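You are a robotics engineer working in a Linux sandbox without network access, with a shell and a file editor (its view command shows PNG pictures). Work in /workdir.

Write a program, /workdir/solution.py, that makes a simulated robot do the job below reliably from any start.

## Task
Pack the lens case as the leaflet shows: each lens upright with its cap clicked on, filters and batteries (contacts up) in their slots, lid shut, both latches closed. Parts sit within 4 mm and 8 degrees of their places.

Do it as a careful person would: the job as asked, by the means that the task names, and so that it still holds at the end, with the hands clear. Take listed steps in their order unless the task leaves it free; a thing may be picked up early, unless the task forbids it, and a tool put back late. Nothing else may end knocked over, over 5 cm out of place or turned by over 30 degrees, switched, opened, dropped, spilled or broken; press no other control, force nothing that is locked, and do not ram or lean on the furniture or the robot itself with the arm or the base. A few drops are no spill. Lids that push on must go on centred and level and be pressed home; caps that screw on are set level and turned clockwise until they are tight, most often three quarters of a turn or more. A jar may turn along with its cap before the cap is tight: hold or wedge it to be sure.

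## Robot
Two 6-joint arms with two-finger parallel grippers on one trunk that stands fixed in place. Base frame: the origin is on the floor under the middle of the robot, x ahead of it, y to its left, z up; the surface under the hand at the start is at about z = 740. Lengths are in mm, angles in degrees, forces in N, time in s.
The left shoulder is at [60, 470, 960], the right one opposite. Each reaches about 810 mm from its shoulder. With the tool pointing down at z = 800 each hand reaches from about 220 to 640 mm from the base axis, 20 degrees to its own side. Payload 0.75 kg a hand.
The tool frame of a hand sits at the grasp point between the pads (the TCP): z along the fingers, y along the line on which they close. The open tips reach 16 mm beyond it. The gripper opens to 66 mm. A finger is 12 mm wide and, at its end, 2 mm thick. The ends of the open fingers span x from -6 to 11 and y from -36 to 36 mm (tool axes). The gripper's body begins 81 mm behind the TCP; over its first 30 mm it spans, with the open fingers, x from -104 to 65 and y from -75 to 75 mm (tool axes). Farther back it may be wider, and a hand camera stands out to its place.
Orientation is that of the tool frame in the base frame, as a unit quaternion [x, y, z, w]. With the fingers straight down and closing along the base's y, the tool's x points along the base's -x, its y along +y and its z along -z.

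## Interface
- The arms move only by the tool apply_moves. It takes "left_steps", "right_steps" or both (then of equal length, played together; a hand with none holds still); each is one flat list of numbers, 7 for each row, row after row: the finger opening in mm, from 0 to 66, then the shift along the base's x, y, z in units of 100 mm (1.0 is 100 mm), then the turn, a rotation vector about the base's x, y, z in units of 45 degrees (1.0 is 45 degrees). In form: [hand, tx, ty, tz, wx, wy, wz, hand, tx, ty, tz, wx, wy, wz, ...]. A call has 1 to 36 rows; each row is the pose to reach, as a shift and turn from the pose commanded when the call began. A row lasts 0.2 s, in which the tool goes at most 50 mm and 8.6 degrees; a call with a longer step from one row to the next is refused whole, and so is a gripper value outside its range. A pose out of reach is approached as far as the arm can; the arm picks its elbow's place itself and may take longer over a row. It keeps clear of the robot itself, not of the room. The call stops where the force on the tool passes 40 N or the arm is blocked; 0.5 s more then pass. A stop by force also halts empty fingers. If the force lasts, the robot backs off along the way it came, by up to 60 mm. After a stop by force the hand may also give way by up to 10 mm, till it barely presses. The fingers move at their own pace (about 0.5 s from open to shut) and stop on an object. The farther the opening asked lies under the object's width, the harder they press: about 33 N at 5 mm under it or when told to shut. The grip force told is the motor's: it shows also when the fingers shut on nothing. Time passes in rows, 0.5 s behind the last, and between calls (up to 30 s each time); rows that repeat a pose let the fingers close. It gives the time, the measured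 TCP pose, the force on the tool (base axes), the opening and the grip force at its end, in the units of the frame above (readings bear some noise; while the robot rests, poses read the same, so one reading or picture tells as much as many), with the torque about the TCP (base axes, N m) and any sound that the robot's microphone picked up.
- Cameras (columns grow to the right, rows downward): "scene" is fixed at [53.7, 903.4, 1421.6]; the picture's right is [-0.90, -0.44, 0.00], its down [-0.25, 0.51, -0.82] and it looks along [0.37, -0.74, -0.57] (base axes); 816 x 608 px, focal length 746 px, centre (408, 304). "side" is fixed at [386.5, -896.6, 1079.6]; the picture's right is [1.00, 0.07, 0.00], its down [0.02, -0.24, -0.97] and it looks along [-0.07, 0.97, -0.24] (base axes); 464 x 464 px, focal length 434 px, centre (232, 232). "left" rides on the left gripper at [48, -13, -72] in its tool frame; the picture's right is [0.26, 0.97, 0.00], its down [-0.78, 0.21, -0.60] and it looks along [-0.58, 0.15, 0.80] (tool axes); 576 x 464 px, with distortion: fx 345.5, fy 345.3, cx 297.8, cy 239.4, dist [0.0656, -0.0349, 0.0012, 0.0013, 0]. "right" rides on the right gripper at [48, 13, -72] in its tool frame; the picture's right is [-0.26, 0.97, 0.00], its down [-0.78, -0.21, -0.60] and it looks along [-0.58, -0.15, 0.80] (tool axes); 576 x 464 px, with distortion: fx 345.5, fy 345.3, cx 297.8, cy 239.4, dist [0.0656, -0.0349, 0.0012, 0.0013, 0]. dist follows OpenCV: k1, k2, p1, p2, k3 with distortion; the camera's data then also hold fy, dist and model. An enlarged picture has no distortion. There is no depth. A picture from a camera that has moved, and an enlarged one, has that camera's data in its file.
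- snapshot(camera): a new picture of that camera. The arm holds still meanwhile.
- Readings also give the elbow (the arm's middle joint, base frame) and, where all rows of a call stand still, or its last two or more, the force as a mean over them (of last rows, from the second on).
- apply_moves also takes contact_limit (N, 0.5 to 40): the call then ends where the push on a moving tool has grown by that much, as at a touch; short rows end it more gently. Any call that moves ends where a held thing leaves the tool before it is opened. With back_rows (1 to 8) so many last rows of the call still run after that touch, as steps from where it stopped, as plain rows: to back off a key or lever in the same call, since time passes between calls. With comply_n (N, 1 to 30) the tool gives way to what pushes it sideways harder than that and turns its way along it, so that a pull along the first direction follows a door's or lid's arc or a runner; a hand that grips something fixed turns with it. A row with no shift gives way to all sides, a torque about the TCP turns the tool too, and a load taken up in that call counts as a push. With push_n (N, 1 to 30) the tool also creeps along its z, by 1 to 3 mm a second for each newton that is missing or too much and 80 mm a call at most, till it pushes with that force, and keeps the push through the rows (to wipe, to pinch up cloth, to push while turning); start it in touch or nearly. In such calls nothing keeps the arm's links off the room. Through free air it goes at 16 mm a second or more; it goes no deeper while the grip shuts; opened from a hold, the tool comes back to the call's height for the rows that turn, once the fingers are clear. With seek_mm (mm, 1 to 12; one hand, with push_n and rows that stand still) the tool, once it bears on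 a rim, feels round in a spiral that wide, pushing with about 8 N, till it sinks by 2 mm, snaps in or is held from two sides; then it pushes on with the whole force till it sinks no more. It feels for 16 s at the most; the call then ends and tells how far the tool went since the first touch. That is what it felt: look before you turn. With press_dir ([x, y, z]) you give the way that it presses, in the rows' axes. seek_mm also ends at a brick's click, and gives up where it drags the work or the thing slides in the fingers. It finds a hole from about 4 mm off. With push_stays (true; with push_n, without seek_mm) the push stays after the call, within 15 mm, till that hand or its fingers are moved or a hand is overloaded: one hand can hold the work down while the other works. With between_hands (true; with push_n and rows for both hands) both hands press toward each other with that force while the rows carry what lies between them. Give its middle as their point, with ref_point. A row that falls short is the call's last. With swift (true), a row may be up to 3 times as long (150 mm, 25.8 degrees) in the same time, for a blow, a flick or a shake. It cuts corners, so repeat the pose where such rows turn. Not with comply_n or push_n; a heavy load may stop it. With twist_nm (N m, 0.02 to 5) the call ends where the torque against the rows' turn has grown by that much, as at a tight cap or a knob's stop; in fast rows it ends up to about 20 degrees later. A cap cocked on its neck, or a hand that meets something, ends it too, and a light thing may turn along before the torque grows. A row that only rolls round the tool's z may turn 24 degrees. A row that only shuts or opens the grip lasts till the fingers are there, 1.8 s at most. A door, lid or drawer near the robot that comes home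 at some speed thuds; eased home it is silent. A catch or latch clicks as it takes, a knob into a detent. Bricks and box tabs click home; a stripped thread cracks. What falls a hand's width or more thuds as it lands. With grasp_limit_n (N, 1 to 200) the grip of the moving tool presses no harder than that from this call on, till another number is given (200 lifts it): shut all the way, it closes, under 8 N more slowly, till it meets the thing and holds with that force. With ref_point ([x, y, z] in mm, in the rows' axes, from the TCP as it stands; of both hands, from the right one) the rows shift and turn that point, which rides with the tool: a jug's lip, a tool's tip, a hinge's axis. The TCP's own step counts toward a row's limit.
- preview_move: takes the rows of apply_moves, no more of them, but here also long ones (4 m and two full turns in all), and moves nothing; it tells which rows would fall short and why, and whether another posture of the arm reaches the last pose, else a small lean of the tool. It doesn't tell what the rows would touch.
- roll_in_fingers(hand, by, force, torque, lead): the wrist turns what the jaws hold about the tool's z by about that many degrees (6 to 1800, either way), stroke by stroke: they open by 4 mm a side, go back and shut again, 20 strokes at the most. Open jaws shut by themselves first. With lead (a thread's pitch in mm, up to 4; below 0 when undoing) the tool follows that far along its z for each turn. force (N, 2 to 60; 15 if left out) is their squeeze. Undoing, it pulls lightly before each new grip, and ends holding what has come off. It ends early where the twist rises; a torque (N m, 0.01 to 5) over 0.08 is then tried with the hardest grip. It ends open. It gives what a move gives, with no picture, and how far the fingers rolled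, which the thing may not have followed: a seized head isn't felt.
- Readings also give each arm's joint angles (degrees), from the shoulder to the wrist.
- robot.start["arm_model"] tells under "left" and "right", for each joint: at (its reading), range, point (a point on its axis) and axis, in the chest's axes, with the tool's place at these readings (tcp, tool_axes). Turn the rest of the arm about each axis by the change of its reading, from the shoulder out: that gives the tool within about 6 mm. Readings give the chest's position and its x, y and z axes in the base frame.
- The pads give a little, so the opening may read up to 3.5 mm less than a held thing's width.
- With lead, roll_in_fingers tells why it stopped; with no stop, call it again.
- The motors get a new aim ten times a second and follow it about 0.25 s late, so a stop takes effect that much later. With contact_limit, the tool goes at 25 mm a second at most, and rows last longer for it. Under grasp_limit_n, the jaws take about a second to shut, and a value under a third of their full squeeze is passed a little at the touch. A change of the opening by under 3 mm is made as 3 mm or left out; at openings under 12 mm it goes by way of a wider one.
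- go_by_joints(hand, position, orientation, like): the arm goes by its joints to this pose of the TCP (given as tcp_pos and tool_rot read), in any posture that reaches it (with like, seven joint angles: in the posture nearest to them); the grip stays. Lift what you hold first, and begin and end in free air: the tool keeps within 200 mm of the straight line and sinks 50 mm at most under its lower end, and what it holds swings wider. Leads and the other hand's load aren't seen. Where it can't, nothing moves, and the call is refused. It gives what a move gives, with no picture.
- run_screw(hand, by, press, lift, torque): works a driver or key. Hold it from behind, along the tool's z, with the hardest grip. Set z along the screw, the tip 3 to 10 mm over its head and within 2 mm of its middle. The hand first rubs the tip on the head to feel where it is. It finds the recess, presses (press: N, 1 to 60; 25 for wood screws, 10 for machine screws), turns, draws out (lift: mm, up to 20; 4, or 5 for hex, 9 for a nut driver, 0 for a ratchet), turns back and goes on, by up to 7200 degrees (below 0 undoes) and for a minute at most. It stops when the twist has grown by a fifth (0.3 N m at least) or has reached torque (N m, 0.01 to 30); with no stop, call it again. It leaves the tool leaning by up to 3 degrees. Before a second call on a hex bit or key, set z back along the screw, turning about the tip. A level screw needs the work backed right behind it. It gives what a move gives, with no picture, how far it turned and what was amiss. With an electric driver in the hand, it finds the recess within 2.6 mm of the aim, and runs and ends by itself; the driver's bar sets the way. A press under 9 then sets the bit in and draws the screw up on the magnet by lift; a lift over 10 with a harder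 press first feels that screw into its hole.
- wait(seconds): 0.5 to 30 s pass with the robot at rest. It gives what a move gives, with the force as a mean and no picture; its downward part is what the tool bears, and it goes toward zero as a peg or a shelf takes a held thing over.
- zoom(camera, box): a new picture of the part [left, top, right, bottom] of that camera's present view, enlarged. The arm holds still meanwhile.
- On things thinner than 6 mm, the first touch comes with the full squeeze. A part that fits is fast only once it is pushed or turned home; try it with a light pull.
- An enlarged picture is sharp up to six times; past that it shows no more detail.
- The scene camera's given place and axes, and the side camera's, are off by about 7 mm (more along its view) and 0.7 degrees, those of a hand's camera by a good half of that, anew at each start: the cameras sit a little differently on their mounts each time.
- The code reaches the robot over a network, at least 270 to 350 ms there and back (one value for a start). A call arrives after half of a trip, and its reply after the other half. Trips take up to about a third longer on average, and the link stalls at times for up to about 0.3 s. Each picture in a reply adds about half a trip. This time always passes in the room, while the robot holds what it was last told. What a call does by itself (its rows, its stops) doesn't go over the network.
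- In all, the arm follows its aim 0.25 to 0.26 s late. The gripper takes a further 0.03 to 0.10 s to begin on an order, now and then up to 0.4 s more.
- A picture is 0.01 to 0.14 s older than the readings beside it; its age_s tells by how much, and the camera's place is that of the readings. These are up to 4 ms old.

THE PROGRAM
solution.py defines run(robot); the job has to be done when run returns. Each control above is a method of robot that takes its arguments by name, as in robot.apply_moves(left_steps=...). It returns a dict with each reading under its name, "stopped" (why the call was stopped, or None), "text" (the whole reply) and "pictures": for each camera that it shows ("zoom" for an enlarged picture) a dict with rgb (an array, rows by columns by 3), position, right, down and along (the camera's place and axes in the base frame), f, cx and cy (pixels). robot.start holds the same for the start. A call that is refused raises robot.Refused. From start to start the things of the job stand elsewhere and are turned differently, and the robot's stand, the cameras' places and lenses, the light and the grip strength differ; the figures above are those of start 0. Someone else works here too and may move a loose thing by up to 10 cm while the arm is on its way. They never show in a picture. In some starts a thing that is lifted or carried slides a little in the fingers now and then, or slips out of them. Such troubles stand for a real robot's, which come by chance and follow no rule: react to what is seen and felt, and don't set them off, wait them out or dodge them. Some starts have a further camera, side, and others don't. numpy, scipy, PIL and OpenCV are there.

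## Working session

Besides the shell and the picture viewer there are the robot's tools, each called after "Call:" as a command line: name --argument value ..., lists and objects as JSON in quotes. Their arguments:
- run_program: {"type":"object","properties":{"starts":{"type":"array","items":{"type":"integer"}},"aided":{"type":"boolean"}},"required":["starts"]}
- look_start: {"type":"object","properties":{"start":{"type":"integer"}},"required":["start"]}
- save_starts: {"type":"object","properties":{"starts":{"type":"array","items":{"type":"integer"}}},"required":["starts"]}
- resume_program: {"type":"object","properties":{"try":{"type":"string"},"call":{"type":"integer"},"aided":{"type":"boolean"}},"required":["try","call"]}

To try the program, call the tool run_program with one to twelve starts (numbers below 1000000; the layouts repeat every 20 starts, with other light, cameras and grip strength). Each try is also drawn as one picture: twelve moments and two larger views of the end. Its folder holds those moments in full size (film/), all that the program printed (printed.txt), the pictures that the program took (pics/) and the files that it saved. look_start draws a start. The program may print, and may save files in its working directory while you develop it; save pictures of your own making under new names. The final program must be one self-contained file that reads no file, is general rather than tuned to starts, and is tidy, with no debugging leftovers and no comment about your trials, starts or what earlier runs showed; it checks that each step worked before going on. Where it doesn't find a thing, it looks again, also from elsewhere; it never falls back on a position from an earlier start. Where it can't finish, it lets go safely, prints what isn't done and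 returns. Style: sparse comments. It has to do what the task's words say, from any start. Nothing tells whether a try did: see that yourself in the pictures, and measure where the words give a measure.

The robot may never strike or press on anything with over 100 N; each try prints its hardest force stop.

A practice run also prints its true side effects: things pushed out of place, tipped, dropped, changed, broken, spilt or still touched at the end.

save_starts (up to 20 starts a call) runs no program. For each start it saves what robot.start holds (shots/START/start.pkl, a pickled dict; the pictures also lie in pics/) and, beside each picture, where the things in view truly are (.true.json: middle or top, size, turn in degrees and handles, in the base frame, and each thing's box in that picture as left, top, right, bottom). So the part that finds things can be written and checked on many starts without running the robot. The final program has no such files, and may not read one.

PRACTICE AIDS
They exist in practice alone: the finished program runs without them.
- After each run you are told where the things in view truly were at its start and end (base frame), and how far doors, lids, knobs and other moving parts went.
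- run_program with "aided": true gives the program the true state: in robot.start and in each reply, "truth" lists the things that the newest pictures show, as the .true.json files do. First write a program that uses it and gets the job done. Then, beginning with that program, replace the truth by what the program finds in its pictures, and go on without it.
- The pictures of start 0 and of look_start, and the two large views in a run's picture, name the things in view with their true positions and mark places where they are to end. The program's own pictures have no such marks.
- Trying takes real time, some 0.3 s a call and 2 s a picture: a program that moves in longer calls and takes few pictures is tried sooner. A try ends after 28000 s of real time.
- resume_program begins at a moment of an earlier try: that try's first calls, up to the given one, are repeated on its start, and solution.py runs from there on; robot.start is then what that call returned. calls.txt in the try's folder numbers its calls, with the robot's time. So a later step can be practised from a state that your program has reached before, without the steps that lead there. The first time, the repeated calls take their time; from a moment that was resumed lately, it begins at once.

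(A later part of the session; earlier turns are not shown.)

```bash
cd /workdir && cat src/hand.py src/plan.py
```

```text
import numpy as np
from calib import *


def blend(A, B, s):
    return pose(rot(s * rotvec(B[:3, :3] @ A[:3, :3].T)) @ A[:3, :3], A[:3, 3] + s * (B[:3, 3] - A[:3, 3]))


def apart(A, B):
    """Distance between two poses in mm, a degree counting as five."""
    return max(float(np.linalg.norm(A[:3, 3] - B[:3, 3])), 5 * angle_between(A, B))


class Setback(Exception):
    """A step that cannot be made or did not come off."""


class Link:
    """The line to the robot; it hands the readings on and keeps what was heard."""

    def __init__(self, robot):
        self.robot, self.hands, self.heard = robot, [], ""

    def call(self, control, **arguments):
        try:
            reply = getattr(self.robot, control)(**arguments)
        except self.robot.Refused as refusal:
            raise Setback(str(refusal))
        self.heard += str(reply.get("heard", ""))
        if control != "snapshot":
            for hand in self.hands:
                hand.read(lambda name: np.array(reply[f"{hand.side}_{name}"]))
        return reply

    def halted(self, why):
        """A stop drops the commands of both arms."""
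        for hand in self.hands:
            hand.aim = hand.chain.fk(hand.q)
        for hand in self.hands:
            hand.catch(hand.aim)
        raise Setback(why)


class Hand:
    """One arm. Its aims allow for the sag and drag of its soft joints; poses are true ones in the mat's frame."""
    SAG = np.array([0, 0.137, 0.175, 1.0, 0.4, 0])
    DRAG = np.array([0.18, 0.6, 0.45, 0.22, 0.05, 0.22])
    GIVE = np.degrees(1 / np.array([43, 265, 227, 10.4, 37, 10.4]))
    HOOK = np.array([0.6, 0, 0, -1.0, 0, 1.2])
    LEARNING = np.array([0.4, 0.25, 0.2, 0.5, 0.2, 0.35])

    def __init__(self, link, side):
        self.link, self.call, self.side, self.sign = link, link.call, side, 1 if side == "left" else -1
        robot = link.robot
        link.hands.append(self)
        self.chain = Chain(robot.start["arm_model"][side], np.array(robot.start["chest position"]))
        self.grip, self.load, self.bias = OPEN, 0.0, np.zeros(6)
        self.call("wait", seconds=1.0)
        self.aim, self.synced = self.chain.fk(self.q), False
        view = View(robot.snapshot(camera=side)["pictures"][side])
        self.given = inv(self.chain.fk(self.q)) @ view.read
        self.calib = Calibration(self.chain, fit_mount(view, self.width, self.given))

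    def read(self, get):
        q = get("joint angles")[Chain.ORDER]
        T, axes, points = self.chain.frames(q)
        J = np.vstack([np.radians(np.cross(axes, T[:3, 3] - points)).T, axes.T, 1.3 * np.eye(6)])
        miss = difference(pose(Rotation.from_quat(get("tool_rot")).as_matrix(), get("tcp_pos")), T)
        self.q = q + np.linalg.lstsq(J, np.r_[miss, np.zeros(6)], rcond=None)[0]
        self.width = float(get("grip_width"))

    @property
    def T(self):
        return self.calib.tool(self.q)

    def solids(self):
        elbow, wrist = carry(self.calib.base(), self.chain.frames(self.q)[2][2:4])
        return gripper_solids(self.T, self.width, 0) + [block(p - 40, p + 40) for p in np.linspace(wrist, elbow, 5)]

    def torques(self, q, point, force):
        _, axes, points = self.chain.frames(q)
        return np.sum(axes * np.cross((point - points) / 1000, force), 1)

    def sag(self, q):
        T, axes, points = self.chain.frames(q)
        shoulder, elbow, wrist = points[1:4]
        masses = np.array([(shoulder + elbow) / 2, (elbow + wrist) / 2, wrist + T[:3, :3] @ (-10, 0, 70), T[:3, 3]])
        torques = np.einsum("jc,mjc->mj", axes, np.cross((masses[:, None] - points) / 1000, -9.81 * UP))
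        own = 0.8 * torques[0] * (np.arange(6) < 2) + 0.85 * torques[1] * (np.arange(6) < 3) + 0.95 * torques[2]
        return self.SAG * own + self.GIVE * self.load * torques[3] - self.bias

    def joints(self, T, near=None):
        q = self.calib.joints(T, self.q if near is None else near)
        if q is None or self.chain.slack(q) < 2.5:
            raise Setback("out of reach")
        return q

    def line(self, poses, q=None):
        """Joint readings along straight lines through the poses."""
        path = [self.q if q is None else q]
        A = self.calib.tool(path[0])
        for B in poses:
            n = int(apart(A, B) / 10) + 1
            for k in range(1, n + 1):
                path.append(self.joints(blend(A, B, k / n), path[-1]))
            A = B

    def timed(self, path, speed=35, fine=False, push=None):
        """Joint aims, one for each row, that take the readings along a path; fine ones end very gently."""
        poses = [self.chain.fk(q) for q in path]
        s = np.cumsum([0] + [apart(a, b) + 1e-6 for a, b in zip(poses, poses[1:])])
        left, marks = 0.0, [s[-1]]
        while True:
            braked = max(min(0.16 + 1.1 * left ** 0.5, 5.5), 0.5 * left - 7) if fine else 3 + 0.7 * left
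            left += min(speed, braked, 5 + 0.45 * (s[-1] - left))
            if left >= s[-1] - 0.5:
                break
            marks.insert(0, s[-1] - left)
        at = np.array([0.0] + marks)
        qs = np.stack([np.interp(at, s, path[:, j]) for j in range(6)], 1)
        ways = np.tanh(np.diff(qs, axis=0) / np.maximum(np.diff(at), 1e-3)[:, None] / 0.012)
        self.goal = qs[-1]
        return [q - self.sag(q) + self.DRAG * way for q, way in zip(qs[1:], ways)]

    def play(self, poses, **options):
        rows = []
        for T in poses:
            d = difference(T, self.aim)
            rows += [self.grip, *(d[:3] / 100), *(d[3:] / 45)]
        reply = self.call("apply_moves", **{self.side + "_steps": [float(v) for v in rows]}, **options)
        self.aim = poses[-1]
        return reply

    def catch(self, measured=None):
        """After a stop the command is the measured pose, from which the arm would sag."""
        self.aim, self.synced = self.chain.fk(self.q) if measured is None else measured, False
        lift = difference(self.chain.fk(self.q - self.sag(self.q)), self.chain.fk(self.q))
        self.play([nudged(self.aim, s * lift) for s in (0.5, 1)])

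    def send(self, aims):
        poses, last = [], self.aim
        for T in map(self.chain.fk, aims):
            n = int(apart(last, T) / 42) + 1
            poses += [blend(last, T, k / n) for k in range(1, n + 1)]
            last = T
        cut = (len(poses) - 1) % 36 + 1
        while poses:
            reply = self.play(poses[:cut])
            poses, cut = poses[cut:], 36
            if reply["stopped"]:
                self.link.halted(reply["stopped"])
            if "short by" in reply["text"]:
                self.catch()
                raise Setback("a move fell short")

    def follow(self, path, speed=35, fine=False):
        self.send(self.timed(path, speed, fine))

    def move(self, *poses, speed=20, fine=False):
        self.follow(self.line(poses), speed, fine)

    def descent(self, T, height=22):
        """A path down to T on which the joints that would stand still come in early, always from one side."""
        path = self.line([T], self.joints(shifted(T, height * UP), self.calib.joints(T)))
        s = np.linspace(0, 1, 17)
        path = np.stack([np.interp(s, np.linspace(0, 1, len(path)), path[:, j]) for j in range(6)], 1)
        return path + np.outer(np.maximum(0, 1 - s / 0.75) ** 1.5, self.HOOK)

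    def adapt(self):
        """Learns from where a free descent has ended; a large miss tells of a touch instead."""
        miss = self.goal - self.q
        if np.abs(miss).max() < 2:
            self.bias = np.clip(self.bias + self.LEARNING * miss, -1.2, 1.2)

    def hop(self, T):
        """Small corrections stick in the joints, so each one is a hop and a new, smooth approach."""
        path = self.descent(T)
        up = self.timed(self.line([self.calib.tool(path[0])]), 14)
        self.send(up + up[-1:] + self.timed(path, 14, True))
        self.adapt()

    def press(self, T, force, rows=3):
        """Aims beyond T by as much as the joints give under that force."""
        q = self.joints(T)
        give = self.GIVE * self.torques(q, self.chain.fk(q)[:3, 3], np.asarray(force, float))
        self.send([q - self.sag(q) + self.DRAG * np.sign(give) + give * min(1, (k + 1) / rows) for k in range(rows + 2)])

    def seek(self, radius):
        self.play([self.aim] * 3, push_n=6, seek_mm=radius, press_dir=[0, 0, -1])
        self.catch()

    def jump(self, q):
        T, like = self.chain.fk(q - self.sag(q)), np.zeros(7)
        like[Chain.ORDER] = q
        reply = self.call("go_by_joints", hand=self.side, position=T[:3, 3].tolist(), like=like.tolist(),
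                          orientation=Rotation.from_matrix(T[:3, :3]).as_quat().tolist())
        self.aim, self.synced = T, True
        if reply["stopped"]:
            self.link.halted(reply["stopped"])

    def fingers(self, grip, force=200):
        self.grip = grip
        self.play([self.aim], grasp_limit_n=force)

    def picture(self):
        view = View(self.call("snapshot", camera=self.side)["pictures"][self.side])
        self.q = self.chain.ik(view.read @ inv(self.given), self.q)
        view.T = self.calib.mount
        view.blind = view.cover(finger_hulls(self.width), 4)
        view.T = self.T @ self.calib.mount
        return view
import numpy as np
from hand import *
from search import *

PINCH = np.array([3.9, 0.0, 12.0])
RISE = 60.0


class Room:
    """Solids to keep clear of."""

    def __init__(self, solids):
        self.solids = solids
        middle = np.array([s.T[:3, 3] for s in solids])
        reach = np.array([np.abs(s.T[:3, :3]) @ s.half for s in solids])
        self.low, self.high = middle - reach, middle + reach

    def gap(self, pts, far=30.0):
        near = np.maximum(self.low - pts.max(0), pts.min(0) - self.high).max(1) < far
        return min([far] + [self.solids[k].distance(pts).min() for k in np.flatnonzero(near)])


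def tool_at(p, R, point=PINCH):
    return pose(R, np.asarray(p, float) - R @ point)


def fingertip(p, R):
    """The pose with turn R in which the lowest corner of the shut fingers is at p."""
    return tool_at(p, R, TIP - 4.9 * np.clip(10 * R[2, 0], -1, 1) * X)


def body_points(hand, T, q):
    elbow, wrist = carry(hand.calib.base(), hand.chain.frames(q)[2][2:4])
    return np.vstack([carry(T, BODY), np.linspace(wrist, elbow, 8) - 32 * UP])


def posture(hand, T, spare=1):
    """Joint readings for a pose that leaves the joints room to work, or None; plans keep some to spare."""
    q = hand.calib.joints(T)
    if q is None or min(hand.chain.slack(q) - 4.5, q[4] - 11, (125 - abs(q[3])) / 3, (q[2] - 18) / 3) < 3 * spare:
        return None
    return q


def stance(hand, T, width, room, rise=RISE, spare=1):
    """How ill a pose suits the arm and its surroundings, coming down from above; infinite where it won't do."""
    q = posture(hand, T, spare)
    if q is None or posture(hand, shifted(T, rise * UP), spare) is None:
        return np.inf
    fingers = carry(T, finger_points(width))
    if room.gap(fingers, 1) < 2.3 * spare - 2:
        return np.inf
    body = body_points(hand, T, q)
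    tips = room.gap(np.vstack([fingers + h * UP for h in (4, rise / 3, rise)]), 8)
    space = min(room.gap(body), room.gap(body + rise * UP))
    if tips < 0.2 + 1.3 * spare or space < 6 + 3 * spare:
        return np.inf
    return 8 / tips + 40 / (space - 5) + abs(q[3]) / 60 + 25 / min(q[4], 45) + 60 / min(q[2], 50) \
        + 4 / min(hand.chain.slack(q), 20)


def best_pose(hand, options, width, room, rise=25.0):
    """Of (pose, extra cost) pairs the pose that suits best and is not far to go, or None."""
    costs = [stance(hand, T, width, room, rise) + extra for T, extra in options]
    costs = [c + np.abs(posture(hand, T) - hand.q).max() / 120 if c < np.inf else c for c, (T, _) in zip(costs, options)]
    return options[np.argmin(costs)][0] if min(costs, default=np.inf) < np.inf else None


def vantage(hand, point, distance, room, screens, headings=range(0, 360, 20)):
    """A pose from which the camera sees a point beyond the fingertips, from as nearly above as can be."""
    target = carry(hand.calib.mount, distance * unit([0, -0.26, 1]))
    options = []
    for heading in headings:
        for tilt in (5, 15, 25, 35, 45):
            T = tool_at(point, tool_rot(heading, tilt), target)
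            eye = carry(T, hand.calib.mount[:3, 3])
            if room.gap(carry(T, finger_points(OPEN))) > 20 and not any(s.hides(eye, point[None])[0] for s in screens):
                options.append((T, 6 * (1 - unit(eye - point)[2])))
    return best_pose(hand, options, OPEN, room)


def route(hand, goal, room, above, cargo):
    """Joint path to the readings goal: up in the room, across in the room above, and down; cargo(T) gives points."""
    ends = [hand.T, hand.calib.tool(goal)]

    def gap(q, where):
        T = hand.calib.tool(q)
        return min(where.gap(cargo(T)), where.gap(body_points(hand, T, q)))

    def clear(path, where, need):
        return all(hand.chain.slack(q) > 3 and gap(q, where) > need for q in path)

    def climb(q, T, z):
        rise = z - T[2, 3]
        if rise < 5:
            return q[None]
        inward = unit((carry(hand.calib.base(), hand.chain.shoulder) - T[:3, 3]) * (1, 1, 0))
        for back in (0, 0.6, -0.4):
            stops = [shifted(T, min(rise, 40) * UP), shifted(T, rise * UP + back * max(0, rise - 40) * inward)]
            try:
                path = hand.line(stops, q)
            except Setback:
                continue
            if path[:, 4].min() > 6 and clear(path[2::2], room, min(gap(q, room), 8) - 3):
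                return path
        return None

    def across(a, b):
        return np.linspace(a, b, int(np.abs(a - b).max() / 4) + 2)

    def level(path):
        """The same way with the tool turning about the vertical, as far as the arm can."""
        poses = [hand.calib.tool(q) for q in path]
        yaw = np.unwrap([np.arctan2(T[1, 1], T[0, 1]) for T in poses])
        first, last = (pose(rot(-yaw[k] * UP) @ poses[k][:3, :3]) for k in (0, -1))
        for share in (1.0, 0.6):
            better = [hand.calib.joints(blend(T, pose(rot(a * UP) @ blend(first, last, s)[:3, :3], T[:3, 3]), share), q)
                      for T, q, a, s in zip(poses, path, yaw, np.linspace(0, 1, len(path)))]
            if all(q is not None and q[4] > 10 and hand.chain.slack(q) > 3 for q in better):
                return np.array(better)
        return path

    options = sorted(((z, pull) for z in (0, 100, 125, 150, 190, 240, 310) for pull in (0, 70, 150)),
                     key=lambda o: sum(max(0, o[0] - T[2, 3]) for T in ends) + 1.2 * o[1])
    climbs = {}
    for margin in (22, 12):
        for z, pull in options:
            if z not in climbs:
                climbs[z] = [climb(q, T, z) for q, T in zip((hand.q, goal), ends)]
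            up, down = climbs[z]
            if up is None or down is None:
                continue
            middle = (up[-1] + down[-1]) / 2
            if pull:
                middle = hand.calib.joints(shifted(hand.calib.tool(middle), (-pull, 0, pull / 4)), middle)
                if middle is None:
                    continue
            over = np.vstack([across(up[-1], middle)[:-1], across(middle, down[-1])])
            over = level(over) if hand.load else over
            if clear(over[::-1], above, margin):
                return np.vstack([up[:-1], over, down[::-1][1:]])
    raise Setback("no clear way")


class Grip:
    """A way to hold a part: the tool's pose in the part's frame, the part's width between the pads, and a cost."""

    def __init__(self, G, width, cost=0.0):
        self.G, self.width, self.cost = G, width, cost
        self.opening = min(OPEN, width + 14)


def grips_for(kind):
    h = kind.half[2]
    steep, flat = (0, 10, 20, 30, 38, 45, 53), (45, 60, 75, 90, 105, 120, 135)
    ways = {"lens": [(0, steep, (0, 0, h - 12), 0), (0, flat, (0, 0, 0), 1)],
            "cap": [(0, (0, 8, 16, 24, 32), (0, 0, 2.8), 0)],
            "filter": [(0, steep[:4], (0, 0, 15), 0), (0, steep[4:], (-3.8, 0, 13), 1), (0, flat[1:4], (-2.5, 0, 0), 2),
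                       (90, steep[:4], (0, 0, 15), 4)],
            "battery": [(side, pitches, (0, 0, z), cost + side / 90) for side in (0, 90)
                        for pitches, z, cost in ((steep, h - 12, 0), (flat, 0, 1))]}
    grips = []
    for side, pitches, pinch, cost in ways[kind.family]:
        for pitch in pitches:
            for spin in (0, 180):
                G = tool_at(pinch, tool_rot(side, pitch, spin))
                sides_unseen = kind.family != "cap" and np.hypot(*carry(G, (48, 0, -72))[:2]) < 36
                grips.append(Grip(G, 2 * kind.half[0 if side else 1],
                                  cost + 1.5 * sides_unseen + pitch / 12 * (kind.family == "cap")))
    return grips


def symmetries(kind):
    if kind.round:
        return np.array([pose(rz(a)) for a in range(0, 360, 15)])
    return np.array([pose(rz(a) @ rx(b)) for a in (0, 180) for b in ((0, 90, 180, 270) if kind.family == "filter" else (0,))])


class Place:
    """A pose in which a part can rest, and how far it sinks into a hole there."""

    def __init__(self, T, depth=0.0):
        self.T, self.depth = T, depth


def holds(hands, kind, T, room, grips, spare=1):
    """For each hand and grip that can hold a part at T, the cost and the pose of the tool."""
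    if kind.round and abs(T[2, 2]) < 0.999:
        side = unit(np.cross(UP, T[:3, 2]))
        T = pose(np.column_stack([np.cross(side, T[:3, 2]), side, T[:3, 2]]), T[:3, 3])
    found, turned = {}, T @ symmetries(kind)
    for grip in grips:
        tools = turned @ grip.G
        for tool in tools[(tools[:, 2, 2] < -0.4 - 0.09 * spare) & (np.abs(tools[:, 2, 1]) < 0.3 - 0.08 * spare)]:
            lean = 3 * (1 + tool[2, 2]) + 8 * abs(tool[2, 1])
            for hand in hands:
                cost = stance(hand, tool, grip.opening, room, RISE, spare) + lean + grip.cost / 2
                if cost < found.get((hand, grip), (np.inf,))[0]:
                    found[hand, grip] = (cost, tool)
    return found


def prospects(hands, kind, goals, stops, room, grips):
    """The cost of getting a part to a goal from each stop, and from each hand's grip."""
    table = {place: holds(hands, kind, place.T, room, grips) for place in goals + stops}
    from_place, from_grip = dict.fromkeys(goals, 0.0), {}
    for _ in range(4):
        for place, rest in from_place.items():
            for key, (cost, _) in table[place].items():
                from_grip[key] = min(from_grip.get(key, np.inf), cost + rest)
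        for place in stops:
            costs = [cost + from_grip[key] for key, (cost, _) in table[place].items() if key in from_grip]
            if costs:
                from_place[place] = min(costs) + 5
    return from_place, from_grip
```

```bash
cd /workdir && cat src/bench.py
```

```text
import numpy as np
from plan import *

TABLE_SOLID = block((-400, -900, -200), (900, 1200, TABLE))
LEAFLET = Solid(pose(ry(22), (180, 420, TABLE)) @ pose(None, (50, 0, 165)), (50, 290, 165))
PLATFORM = block((-400, -800, 600), (168, 800, 823))
WALLS = [block((x - 2, -145, 0), (x + 2, 145, RIM)) for x in (-88, 88)] \
    + [block((-90, y - 2, 0), (90, y + 2, RIM)) for y in (-143, 143)]
UNSEEN = block((*AREA[0], TABLE), (*AREA[1], 58))
SURVEY = [(-40, 250), (120, 330), (-20, 480), (-130, 330), (-40, -250), (130, -250), (150, -350), (20, -370)]
FURTHER = [(-150, 170), (130, 470), (-130, 520), (0, 580), (190, 220), (0, 70), (-20, -70), (-150, 0), (-150, -170),
           (-130, -340), (200, -200)]


class Part:
    """A thing to pack; T is None while its pose is unknown, and last is where it was."""

    def __init__(self, kind):
        self.kind, self.name = kind, f"{kind.colour} {kind.family}".strip()
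        self.T, self.last = None, None
        self.packed = self.snapped = self.sought = False
        self.grips = grips_for(kind)

    @property
    def solid(self):
        return self.kind.solid.moved(self.T)

    def lose(self):
        if self.T is not None:
            self.T, self.last, self.packed, self.sought = None, self.T[:3, 3], False, False


class Bench:
    """What is known of the work, and the ways to look at it and to move about it."""

    def __init__(self, robot):
        self.link = Link(robot)
        self.hands = [Hand(self.link, side) for side in ("left", "right")]
        self.parts = [Part(kind) for kind in KINDS]
        self.case, self.lid, self.latches = np.eye(4), LID_OPEN, dict.fromkeys(LATCHES, LATCH_OPEN)
        self.busy, self.carried, self.held = [], None, None
        self.white, self.rng = {}, np.random.default_rng(0)

    def screens(self, *skip):
        """Solids that stand on the mat and on the case."""
        return [RACK_SOLID, LID_SOLID.moved(self.case @ lid_pose(self.lid))] \
            + [LATCH_SOLID.moved(self.case @ latch_pose(*latch)) for latch in self.latches.items() if latch[0] not in skip] \
            + [part.solid for part in self.parts if part.T is not None and part not in skip]

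    def solids(self, *skip):
        return self.screens(*skip) + [FOAM_SOLID.moved(self.case)]

    def room(self, *skip, extra=()):
        return Room(self.solids(self.carried, *skip) + [wall.moved(self.case) for wall in WALLS] + list(extra)
                    + [TABLE_SOLID, MAT_SOLID, LEAFLET, PLATFORM.moved(self.hands[0].calib.base())])

    def start(self):
        self.hands[1].jump(self.hands[1].chain.ik(pose(tool_rot(0, 10, 180), (330, -420, 1050))))
        for hand in self.hands:
            self.use(hand)
            self.find_bearings(hand)
            T = vantage(hand, FOAM * UP - 20 * X, 220, self.room(extra=[UNSEEN]), [], hand.sign * np.array([-90, -70, -50]))
            if T is not None:
                self.travel(hand, T)
                self.look(hand)

    def find_bearings(self, hand):
        for x, y, tilt in ((390, 40, 36), (400, 40, 48), (330, 40, 30), (360, -30, 40), (360, 110, 40)):
            q = hand.chain.ik(pose(tool_rot(-20 * hand.sign, tilt), (x, y + 30 * hand.sign, 990)))
            if q is None:
                continue
            hand.calib.restart(np.eye(4))
            hand.jump(q)
            seen = find_case(hand.picture(), 751)
            if seen is not None:
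                hand.calib.restart(self.case @ inv(seen))
                if self.look(hand, 0.3).score > 100:
                    return
        raise Setback("the open case was not found")

    def use(self, *hands):
        """Parks any other hand that is still over the work."""
        for other in [hand for hand in self.busy[::-1] if hand not in hands]:
            self.travel(other, pose(tool_rot(0, 10, 180), (-80, 420 * other.sign, 260)))
            self.busy.remove(other)
        self.busy += [hand for hand in hands if hand not in self.busy]

    def travel(self, hand, T, *skip, fine=False):
        """Goes to T over everything; a fine approach ends from above and teaches the arm its error there."""
        body = finger_points(hand.width)[::2]
        hanging = np.zeros((0, 3))
        if self.carried is not None and hand.load:
            shape = self.carried.kind.solid.points(15)
            body = np.vstack([body, carry(self.held, shape)])
            hanging = shape - np.linalg.norm(self.held[:3, 3] - PINCH) * UP
        if not hand.synced:
            hand.jump(hand.q)
        down = hand.descent(T) if fine else [hand.joints(T, hand.calib.joints(T))]
        others = [solid for other in self.busy if other is not hand for solid in other.solids()]
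        path = route(hand, down[0], self.room(*skip, extra=others), self.room(extra=[UNSEEN] + others),
                     lambda at: np.vstack([carry(at, body), carry(at, PINCH) + hanging]))
        hand.follow(np.vstack([path[:-1], down]), fine=fine)
        if fine:
            hand.adapt()

    def look(self, hand, spread=0.7):
        """Takes a picture, and by it corrects the hand's pose, the case's and those of the parts nearby."""
        view = hand.picture()
        expected, cov = hand.calib.expect(hand.q)
        if self.carried is not None:
            self.carried.T = hand.T @ self.held
        fix = self.place_view(view, expected, cov, spread)
        view.score = fix.score if fix.share > 0.4 else 0
        if view.score > 30:
            hand.calib.learn(hand.q, fix.camera, fix.info)
            self.shift_case(fix.case)
        view.T = hand.T @ hand.calib.mount
        white = mat_colour(view, self.case, self.solids())
        if white is not None or hand not in self.white:
            self.white[hand] = np.array([-0.1, -0.08, 4.8]) if white is None else white
        view.maps = colour_maps(view, self.white[hand], self.case)
        if self.carried is not None:
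            self.measure_held(hand, view)
        for part in self.parts:
            if part.T is not None and part is not self.carried and self.lid == LID_OPEN:
                self.check(part, view)
        return view

    def place_view(self, view, expected, cov, spread):
        """Tracks the camera; where the case does not match, it may have been moved a little or far."""
        def attempt(case, spread, screens):
            view.T = expected
            return track(view, cov, case, spread, screens, self.lid == LID_OPEN)

        best = attempt(self.case, spread, self.screens())
        if best.share < 0.65:
            others = [attempt(self.case, 5.0, self.screens())]
            view.T = expected
            seen = find_case(view, 0.0)
            if seen is not None:
                others.append(attempt(shifted(seen, -seen[2, 3] * UP), 4.0, self.screens()[:1]))
            better = [fix for fix in others if fix.share > best.share + 0.15 and fix.score > best.score + 15]
            best = max(better, key=lambda fix: fix.score, default=best)
        return best

    def shift_case(self, case):
        for part in self.parts:
            if part.T is not None and np.all(np.abs(carry(inv(self.case), part.T[:3, 3])[:2]) < CASE):
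                part.T = case @ inv(self.case) @ part.T
        self.case = case

    def check(self, part, view):
        """Follows a part that shows well in a picture, or gives it up as gone."""
        p = part.T[:3, 3]
        if np.linalg.norm(p - view.eye) > 270 or not view.inside(view.project(p), -40):
            return
        level = angle_between(levelled(part.kind, part.T), part.T) < 1
        seen = Sighting(part.kind, [view], part.T, FLAT if level else LOOSE, self.solids(part))
        if seen.sight > 0.3 and seen.edges > 0.55:
            part.T = seen.T
        elif seen.sight > 0.6 and seen.edges < 0.35 and not part.packed:
            part.lose()

    def measure_held(self, hand, view):
        """The carried part's pose in the fingers, in which it may have swung or slid."""
        part, tool = self.carried, hand.T
        R = self.held[:3, :3]
        across = unit(Y - R[1, 2] * R[:, 2]) if part.kind.round else max(np.vstack([R.T, -R.T]), key=lambda a: a[1])
        held = pose(rot(np.cross(across, Y)) @ R, self.held[:3, 3] * (1, 0, 1))
        axes = block_diag(tool[:3, :3], tool[:3, :3])
        cov = axes @ np.diag([2.5, 0.6, 2.5, 1.2, 4.0, 1.2]) ** 2 @ axes.T
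        pinch = carry(tool, PINCH)

        def moved(T, swing, slide):
            turn = pose(rot(np.radians(swing) * tool[:3, 1]), pinch - slide * UP) @ pose(None, -pinch)
            seen = Sighting(part.kind, [view], turn @ T, cov, [FOAM_SOLID.moved(self.case)], 10)
            seen.score -= 0.001 * apart(seen.T, tool @ held)
            return seen

        near = [(swing, slide) for slide in (0, 3, 6, -3) for swing in (0, 5, -5, 10, -10)]
        far = [(swing, slide) for slide in (0, 6, 12) for swing in (0, 18, -18, 28, -28, 40, -40, 60, -60)]
        best = moved(tool @ held, 0, 0)
        for enough, moves in ((0.88, near), (0.55, far), (0.55, near)):
            if best.edges < enough:
                best = max([best] + [moved(best.T, *move) for move in moves], key=lambda seen: seen.score)
        self.held = inv(tool) @ best.T if best.edges > 0.4 else held
        part.T = tool @ self.held

    def view_of(self, point, distance):
        """A picture of a point, by the hand at work if that can get one well, else by the one on that side."""
        room = self.room(extra=[UNSEEN])
        for hand in sorted(self.hands, key=lambda h: -h.sign * point[1] - 170 * (h in self.busy)):
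            T = vantage(hand, point, distance, room, self.screens()[:2])
            if T is not None:
                self.use(hand)
                try:
                    self.travel(hand, T)
                except Setback:
                    continue
                return self.look(hand)
        return None

    def seats(self, part):
        """The places in the case that a part belongs in."""
        kind = part.kind
        if kind.family == "cap":
            lens = self.lens_for(part)
            return [Place(pose(None, carry(lens.T, (lens.kind.half[2] + 4) * UP)))] if lens.packed else []
        if kind.family == "lens":
            spots = [pose(None, (LENS_ROW, LENS_HOLES[kind.colour][0], 0))]
        else:
            spots = [pose(rz(90), (SLOT_ROW, y, 0))
                     for y in ([FILTER_SLOTS[kind.colour]] if kind.family == "filter" else BATTERY_SLOTS)]
        return self.free(part, [Place(shifted(self.case @ T, (FLOOR + kind.half[2]) * UP), FOAM - FLOOR) for T in spots])

    def slots(self, part):
        """All slots that a filter can stand in."""
        if part.kind.family != "filter":
            return []
        return self.free(part, [Place(pose(rz(90), (RACK_ROW, y, 27)), 12) for y in RACK_SLOTS] + [
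            Place(self.case @ pose(rz(90), (SLOT_ROW, y, FLOOR + 25)), FOAM - FLOOR) for y in FILTER_SLOTS.values()])

    def free(self, part, places):
        others = [p.solid for p in self.parts if p.T is not None and p is not part]
        return [place for place in places if all(s.distance(place.T[:3, 3]) > 0 for s in others)]

    def lens_for(self, cap):
        return next(p for p in self.parts if p.kind.family == "lens" and p.kind.colour == cap.kind.colour)

    def identify(self, views, grid):
        """Looks for all lost parts in the views and gives those that are found."""
        lost = [part for part in self.parts if part.T is None]
        hints = []
        for part in lost:
            for place in self.slots(part) + self.seats(part) * (part.last is not None):
                hints += [Sighting(part.kind, views, place.T, cov, self.solids()) for cov in (FLAT, PLACED)]
                hints[-1].score -= 0.07
        grid = grid[LEAFLET.distance(grid) > 10]
        for seen in identify([part.kind for part in lost], views, grid, self.case, self.solids(), hints):
            next(part for part in lost if part.kind is seen.kind and part.T is None).T = seen.T
        return [part for part in lost if part.T is not None]

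    def survey(self):
        views = [self.view_of(np.array([*spot, 20.0]), 290) for spot in SURVEY]
        grid = grid_over(AREA, self.case)
        self.identify([view for view in views if view is not None], grid[grid[:, 2] < FOAM])

    def search(self, part):
        """Looks for a lost part, first round where it was and then farther and farther off."""
        spots = [np.array([*spot, 20.0]) for spot in SURVEY + FURTHER]
        if part.last is not None:
            at = np.array([*np.clip(part.last[:2], AREA[0] + 30, AREA[1] - 90), 20.0])
            spots = [at, at - 40 * X] + sorted(spots, key=lambda spot: np.linalg.norm(spot - at))
        views = []
        for spot in spots:
            view = self.view_of(spot + np.append(self.rng.uniform(-15, 15, 2), 0), 270)
            if view is None:
                continue
            views = views[-4:] + [view]
            grid = grid_over(AREA, self.case)
            for found in self.identify(views, grid[view.inside(view.project(grid))]):
                views += self.verify(found)
            if part.T is not None:
                return
        raise Setback("it was not found")

    def verify(self, part):
        """A second look from close by, which a false find does not stand; gives the new views."""
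        T, part.T = part.T, None
        view = self.view_of(T[:3, 3], 215)
        if view is None:
            part.T = T
            return []
        seen = [Sighting(part.kind, [view], T, cov, self.solids()) for cov in (FLAT, LOOSE)]
        best = seen[1] if seen[1].score > seen[0].score + 0.07 else seen[0]
        if best.sight < 0.25 or best.edges + 0.5 * best.colours > Sighting.SURE - 0.05:
            part.T = best.T
        return [view]
```

```bash
cd /workdir && cat src/job.py src/shut.py
```

```text
import numpy as np
from contextlib import suppress
from bench import *

GAP = 5.0
SQUEEZE = {"lens": 200, "cap": 22, "filter": 22, "battery": 28}


def offset(kind, T, goal):
    """How far a part is off a pose: sideways, upwards and in degrees."""
    d = T[:3, 3] - goal[:3, 3]
    if kind.round:
        turn = np.degrees(np.arccos(np.clip(T[:3, 2] @ goal[:3, 2], -1, 1)))
    else:
        turn = min(angle_between(T, other) for other in goal @ symmetries(kind))
    return np.hypot(*d[:2]), d[2], turn


class Packer(Bench):
    """Takes the parts to their seats."""

    def pack(self, part):
        trouble = "it does not sit right"
        for _ in range(12):
            try:
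                if self.carried is None:
                    self.locate(part)
                    if self.is_home(part) and (part.kind.family != "cap" or self.click_on(part)):
                        part.packed = True
                        return
                    self.pick(part)
                self.put(part)
            except Setback as setback:
                trouble = setback
                self.recover()
        self.let_go()
        raise Setback(f"{part.name} is not packed: {trouble}")

    def locate(self, part):
        """Finds the part, and any other that has gone from its place and may be in the way."""
        for other in self.parts:
            if other is not part and other.T is None and other.last is not None and not other.sought:
                other.sought = True
                with suppress(Setback):
                    self.search(other)
        if part.T is None:
            self.search(part)

    def is_home(self, part):
        limits = (1.9, 2.0, 5.0) if part.kind.family == "cap" else (3.2, 3.0, 6.5)
        return any(np.all(np.abs(offset(part.kind, part.T, seat.T)) < limits) for seat in self.seats(part))

    def stops(self, part, near):
        """Free places to set a part down on the way, upright or lying."""
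        kind, room = part.kind, Room(self.solids(part))
        size = np.sort(kind.half)[-1]
        grid = grid_over(MAT + [[35], [-35]], self.case, 15.0)
        grid = grid[np.argsort(np.linalg.norm(grid - near, axis=1))]
        spots = []
        for p in grid[grid[:, 2] == 0]:
            if len(spots) < 8 and all(np.linalg.norm(p - other) > 65 for other in spots) \
                    and room.gap(p + np.outer([10, 50, 150], UP), 70) > size + 22:
                spots.append(p)
        turns = {"lens": rests(kind)[0].tolist() + rests(kind)[-1][::2].tolist(), "cap": [np.eye(3)],
                 "filter": rests(kind)[1][::2], "battery": [R for k in (0, -2, -1) for R in rests(kind)[k][::2]]}
        places = [Place(pose(R, p + np.abs(R[2]) @ kind.half * UP)) for p in spots for R in map(np.array, turns[kind.family])]
        if kind.family == "cap":
            places.append(Place(self.case @ pose(None, (SLOT_ROW, -5, FOAM + kind.half[2]))))
        return [place for place in places + self.slots(part) if np.linalg.norm(place.T[:3, 3] - near) > 5]

    def plan(self, part, options):
        """The cost of the way on from each place and grip: straight to a seat if any of the options allows it."""
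        room, seats = self.room(part), self.seats(part)
        if not seats:
            raise Setback("its seat is not ready")
        for stops in ([], None):
            stops = self.stops(part, part.T[:3, 3]) if stops is None else stops
            from_place, from_grip = prospects(self.hands, part.kind, seats, stops, room, part.grips)
            if any(key in from_grip for key in options):
                break
        return from_place, from_grip

    def pick(self, part):
        options = holds(self.hands, part.kind, part.T, self.room(part), part.grips)
        self.onward, from_grip = self.plan(part, options)
        ways = [key for key in options if key in from_grip]
        if not ways:
            part.lose()
            raise Setback("no hand can bring it to its seat")
        hand, grip = min(ways, key=lambda key: options[key][0] + from_grip[key] + 2 * (key[0] not in self.busy))
        planned, tool = part.T, options[hand, grip][1]
        tips = carry(tool, finger_points(grip.opening))[:, 2].min()
        hover = carry(planned, part.kind.hull)[:, 2].max() + GAP - tips
        high = max(hover, 82 - tips)
        self.use(hand)
        hand.fingers(grip.opening)
        self.travel(hand, shifted(tool, (high if posture(hand, shifted(tool, (high + 22) * UP)) is not None else hover) * UP),
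                    fine=True)
        for tolerance in (1.2, 1.2, 1.5, 1.8, np.inf):
            self.look(hand)
            if part.T is None or np.any(np.abs(offset(part.kind, part.T, planned)) > 8):
                raise Setback("it is no longer where it was")
            if any(other.T is None and other.last is not None and not other.sought for other in self.parts):
                raise Setback("something near it has moved")
            grasp = part.T @ inv(planned) @ tool
            miss = hand.T[:3, 3] - grasp[:3, 3] - hover * UP
            if np.hypot(*miss[:2]) < tolerance and abs(miss[2]) < 2.5 * tolerance:
                break
            hand.hop(shifted(grasp, hover * UP))
        hand.move(grasp, speed=8, fine=True)
        if np.linalg.norm(hand.T[:3, 3] - grasp[:3, 3]) > 4.5:
            raise Setback("the fingers did not get round it")
        hand.fingers(0, SQUEEZE[part.kind.family])
        if not -5 < hand.width - grip.width < 2.5:
            part.lose()
            raise Setback("the fingers did not close on it")
        self.carried, self.held, self.width = part, inv(hand.T) @ part.T, grip.width
        part.packed, hand.load = False, part.kind.mass
        hand.move(shifted(hand.T, 50 * UP), speed=12)
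        self.look(hand)

    def destination(self, hand, part):
        """The best place for the part as it really lies in the fingers, and the part's pose there."""
        grip, room = Grip(inv(self.held), self.width), self.room()
        for _ in range(2):
            ways = []
            for place in sorted(self.onward, key=self.onward.get):
                if ways and self.onward[place] > min(way[0] for way in ways) - 4:
                    break
                for cost, tool in holds([hand], part.kind, place.T, room, [grip], 0).values():
                    ways.append((cost + self.onward[place], place, tool @ self.held))
            if ways:
                return min(ways, key=lambda way: way[0])[1:]
            self.onward = self.plan(part, [])[0]
        raise Setback("there is nowhere to put it")

    def put(self, part):
        hand, kind = self.busy[0], part.kind
        place, final = self.destination(hand, part)
        turn, lift = inv(place.T) @ final, (place.depth + GAP) * UP
        self.travel(hand, shifted(final @ inv(self.held), lift + (25 if kind.family == "cap" else 10) * UP), fine=True)
        exact = [p for p in self.seats(part) + self.slots(part) if np.linalg.norm(p.T[:3, 3] - place.T[:3, 3]) < 10]
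        for tolerance in np.array([0.6, 0.6, 0.65, 0.7, 0.8, 0.9, 1.1, np.inf]) * (
                4 if not exact else 1 if kind.family == "cap" else 1.3):
            self.look(hand)
            if exact:
                now = min(self.seats(part) + self.slots(part), key=lambda p: np.linalg.norm(p.T[:3, 3] - place.T[:3, 3]))
                if np.linalg.norm(now.T[:3, 3] - place.T[:3, 3]) > 10:
                    self.onward = {}
                    raise Setback("the case has moved")
                final = now.T @ turn
            error = difference(part.T, shifted(final, lift))
            foot = error[:3] - np.cross(np.radians(error[3:]), kind.half[2] * UP)
            if np.hypot(*foot[:2]) < tolerance and max(abs(foot[2]), *np.abs(error[3:])) < 2 + tolerance:
                break
            hand.hop(shifted(final @ inv(self.held), lift))
        self.link.heard = ""
        self.lower(hand, final @ inv(self.held), place.depth)
        self.release(hand)
        part.T, part.snapped = final, "snap" in self.link.heard
        hand.move(shifted(hand.T, 42 * UP))
        self.confirm(part, final, self.look(hand))

    def lower(self, hand, tool, depth):
        """Takes the part down until it stands; where it catches on a rim, the hand feels for the hole."""
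        if depth:
            mouth = tool[2, 3] + depth
            hand.move(shifted(tool, (depth - 7) * UP), speed=3)
            if hand.T[2, 3] > mouth - 3.5:
                hand.seek(5)
                if hand.T[2, 3] > mouth - 3.5:
                    raise Setback("it does not go in")
                tool = shifted(hand.T, (tool[2, 3] - hand.T[2, 3]) * UP)
        hand.move(tool, speed=6 if depth else 3)
        hand.load = 0.0
        hand.press(tool, -2.5 * UP, 2)
        if depth and hand.T[2, 3] > tool[2, 3] + 3:
            hand.seek(2)

    def release(self, hand):
        hand.load, self.carried = 0.0, None
        hand.fingers(min(OPEN, self.width + 14))

    def confirm(self, part, T, view):
        """Measures where a part has come to rest."""
        solids = self.solids(part)
        seen = Sighting(part.kind, [view], T, PLACED, solids, 12)
        part.T = seen.T if seen.edges > 0.45 else T
        if seen.edges <= 0.45:
            part.lose()
        elif np.all(np.abs(offset(part.kind, seen.T, T)[1:]) < (2, 3)) and part.kind.family != "cap":
            part.T = Sighting(part.kind, [view], shifted(T, (seen.T - T)[:3, 3] * (1, 1, 0)), FLAT, solids).T

    def click_on(self, cap):
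        """Presses a seated cap with the shut fingertips, harder and harder until it is heard to snap."""
        if cap.snapped:
            return True
        for hand in sorted(self.hands, key=lambda h: h not in self.busy):
            options = [(fingertip(carry(cap.T, 5.5 * UP), tool_rot(heading, tilt, spin)), tilt / 12)
                       for heading in range(0, 360, 20) for tilt in (0, 10, 20, 30, 40) for spin in (0, 180)]
            T = best_pose(hand, options, 0, self.room(cap))
            if T is not None:
                break
        else:
            raise Setback("no hand can press it")
        self.use(hand)
        self.link.heard = ""
        hand.fingers(0)
        self.travel(hand, shifted(T, GAP * UP), fine=True)
        self.look(hand)
        if np.linalg.norm(hand.T[:2, 3] - T[:2, 3]) > 2:
            hand.hop(shifted(T, GAP * UP))
        hand.move(T, speed=3)
        cap.snapped = self.press_until(hand, T, -UP, "snap", (12, 18, 24, 29, 33, 37))
        hand.move(T, shifted(T, 35 * UP))
        return cap.snapped

    def press_until(self, hand, T, direction, sound, forces):
        with suppress(Setback):
            for force in forces:
                if sound not in self.link.heard:
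                    hand.press(T, force * direction, 2)
        return sound in self.link.heard

    def recover(self):
        """After a setback the hands rise; a part that has left the fingers counts as lost."""
        for hand in self.busy[::-1]:
            hand.call("wait", seconds=0.5)
            if self.carried is not None and hand.width < self.width - 6:
                self.carried.T = hand.T @ self.held
                self.carried.lose()
                self.carried, hand.load = None, 0.0
            with suppress(Setback):
                if self.carried is None and hand.grip == 0 and hand.width > 3:
                    hand.fingers(min(OPEN, hand.width + 12))
                if hand.T[2, 3] < 130:
                    hand.move(shifted(hand.T, 35 * UP), speed=10)
                if self.carried is None:
                    hand.fingers(OPEN)
                self.look(hand)

    def let_go(self):
        """Sets down whatever is still in the fingers."""
        if self.carried is not None:
            hand, part = self.busy[0], self.carried
            try:
                self.onward = dict.fromkeys(self.stops(part, hand.T[:3, 3]), 0.0)
                self.put(part)
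            except Setback:
                T = hand.T @ self.held
                drop = T[2, 3] - lowered(part.kind, T[:3, :3], T[:3, 3], self.case)[2]
                hand.play([shifted(hand.aim, -s * drop * UP) for s in np.linspace(0.1, 1, 10)], contact_limit=12)
                self.release(hand)
                part.lose()
                self.recover()

    def inspect(self):
        """Looks the packed parts over once more; any that is not in its seat counts as unpacked."""
        views = [self.view_of(carry(self.case, (-15, y, FOAM)), 230) for y in (60, -60)]
        views = [view for view in views if view is not None]
        for part in self.parts:
            if part.packed and part.kind.family != "lens":
                seen = Sighting(part.kind, views, part.T, PLACED, self.solids(part))
                if seen.sight > 0.3 and (seen.edges < 0.4 or offset(part.kind, seen.T, part.T)[1] > 4):
                    part.lose()
import numpy as np
from job import *


def fork(angle, inset, radius):
    """The open fingers astride the lid's right wall, in the case's frame; inset is how far they reach in."""
    lean, drop = np.interp(angle, [40, 100], [25, 5]), np.interp(angle, [0, 30, 100], [-2.5, 3, 10])
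    z = rx(-lean) @ Y
    y = unit(UP - z * z[2])
    tip = (-np.interp(angle, [70, 100], [150, radius]), inset - CASE[1], -drop)
    return lid_pose(angle) @ tool_at(tip, np.column_stack([np.cross(y, z), y, z]), TIP - OPEN / 2 * Y)


class Job(Packer):
    def shut_lid(self):
        """Guides the lid down between the open fingers, so that it cannot fall."""
        hand = self.hands[1]
        self.use(hand)
        hand.fingers(OPEN)
        radius = next((r for r in (150, 130, 110, 90, 70)
                       if all(posture(hand, self.case @ fork(LID_OPEN, inset, r)) is not None for inset in (-25, 13))), 70)
        self.travel(hand, self.case @ fork(LID_OPEN, -25, radius))
        hand.move(self.case @ fork(LID_OPEN, 13, radius), speed=12)
        self.lid = 0.0
        hand.move(*[self.case @ fork(angle, 13, radius) for angle in np.linspace(LID_OPEN, 8, 20)[1:]], speed=14)
        hand.move(*[self.case @ fork(0, inset, radius) for inset in (13, -15)], speed=2)
        away = self.case @ fork(0, -50, radius)
        hand.move(away, shifted(away, 50 * UP))

    def lid_is_shut(self):
        self.lid = 0.0
        view = self.view_of(carry(self.case, (RIM + LID) * UP), 220)
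        top = carry(self.case, [(x, y, RIM + LID) for x in range(-70, 71, 10) for y in range(-120, 121, 10)])
        top = top[view.sees(top)] if view is not None else []
        if len(top) and np.mean(sample(view.maps[COLOUR_INDEX["yellow"]], view.project(top) / 2 + 0.75) > 0) > 0.6:
            return True
        self.lid = LID_OPEN
        return False

    def steady_case(self, hand, keep_off):
        """Presses on the lid, so that the case stays put; gives the pose."""
        options = [(self.case @ fingertip((x, -y * hand.sign, RIM + LID + 2), tool_rot(-heading * hand.sign, tilt, spin)), -y / 20)
                   for x in (20, 50) for y in (40, 20, 0, -20, -40, -70) for heading in (45, 70, 90)
                   for tilt in (25, 35) for spin in (0, 180)]
        T = best_pose(hand, options, 0, self.room(extra=keep_off), 50)
        if T is None:
            raise Setback("no hand can steady the case")
        hand.fingers(0)
        self.travel(hand, shifted(T, 6 * UP), fine=True)
        hand.move(T, speed=5)
        hand.press(T, -25 * UP, 6)
        return T

    def close_latch(self, hand, other):
        """Lifts the latch between the fingers, then pushes it home with their tips while the other hand steadies the case."""
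        def at(angle, r, out=0.0):
            return carry(self.case @ latch_pose(hand.side, angle), (-out, 0, r))

        def pinch(angle, tilt):
            return tool_at(at(angle, 35), self.case[:3, :3] @ tool_rot(0, tilt, 180), PINCH - UP)

        def push(angle, back=0.0):
            return tool_at(at(angle, 44, 2) - (back, 0, 14), self.case[:3, :3] @ tool_rot(0, 20, 180), (-1, 0, 16))

        self.use(other)
        sweep = [shifted(T, h * UP) for T in (pinch(LATCH_OPEN, 20), pinch(30, 0), push(0)) for h in (0, 40, 80)]
        steady = self.steady_case(other, [solid for T in sweep for solid in gripper_solids(T, 50, 8)])
        self.use(hand, other)
        hand.fingers(50)
        self.travel(hand, shifted(pinch(LATCH_OPEN, 20), 18 * UP), hand.side, fine=True)
        self.look(hand)
        hand.hop(shifted(pinch(LATCH_OPEN, 20), 12 * UP))
        self.link.heard = ""
        hand.move(pinch(LATCH_OPEN, 20), speed=8, fine=True)
        hand.fingers(0, 20)
        hand.move(pinch(60, 10), pinch(45, 0), pinch(30, 0), speed=6)
        hand.fingers(45)
        hand.move(shifted(pinch(45, 10), (-10, 0, 28)), shifted(pinch(45, 20), (-35, 0, 20)))
        hand.fingers(0)
        hand.move(push(50, 14), speed=10, fine=True)
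        hand.move(*[push(angle) for angle in (40, 25, 10, 0)], speed=5)
        if self.press_until(hand, push(0), self.case[:3, 0], "click", (4, 8, 12, 16, 20, 25, 30, 35)):
            self.latches[hand.side] = 0.0
        hand.move(push(0), push(0, 25), shifted(push(0, 25), 70 * UP), speed=10)
        other.move(steady, shifted(steady, 30 * UP))

    def repeat(self, step, done, what):
        trouble = "it did not take"
        for _ in range(3):
            try:
                step()
            except Setback as setback:
                trouble = setback
                self.recover()
            if done():
                return
        raise Setback(f"{what}: {trouble}")

    def do(self):
        """Does the job and gives what is left undone."""
        self.start()
        self.survey()
        for _ in range(3):
            troubles = []
            for part in self.parts:
                try:
                    if not part.packed:
                        self.pack(part)
                except Setback as setback:
                    troubles.append(str(setback))
            self.inspect()
            if all(part.packed for part in self.parts):
                break
        else:
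            return troubles or [f"{part.name} is not packed" for part in self.parts if not part.packed]
        self.repeat(self.shut_lid, self.lid_is_shut, "the lid is not shut")
        for hand, other in (self.hands, self.hands[::-1]):
            self.repeat(lambda: self.close_latch(hand, other), lambda: self.latches[hand.side] == 0,
                        f"the {hand.side} latch is not closed")
        return []


def run(robot):
    job = Job(robot)
    try:
        undone = job.do()
    except Setback as setback:
        undone = [str(setback)]
    try:
        job.use()
    except Setback:
        job.recover()
    if job.lid:
        undone.append("the lid and the latches are open")
    print("Not done: " + "; ".join(undone) if undone else "The case is packed, shut and latched.")
```

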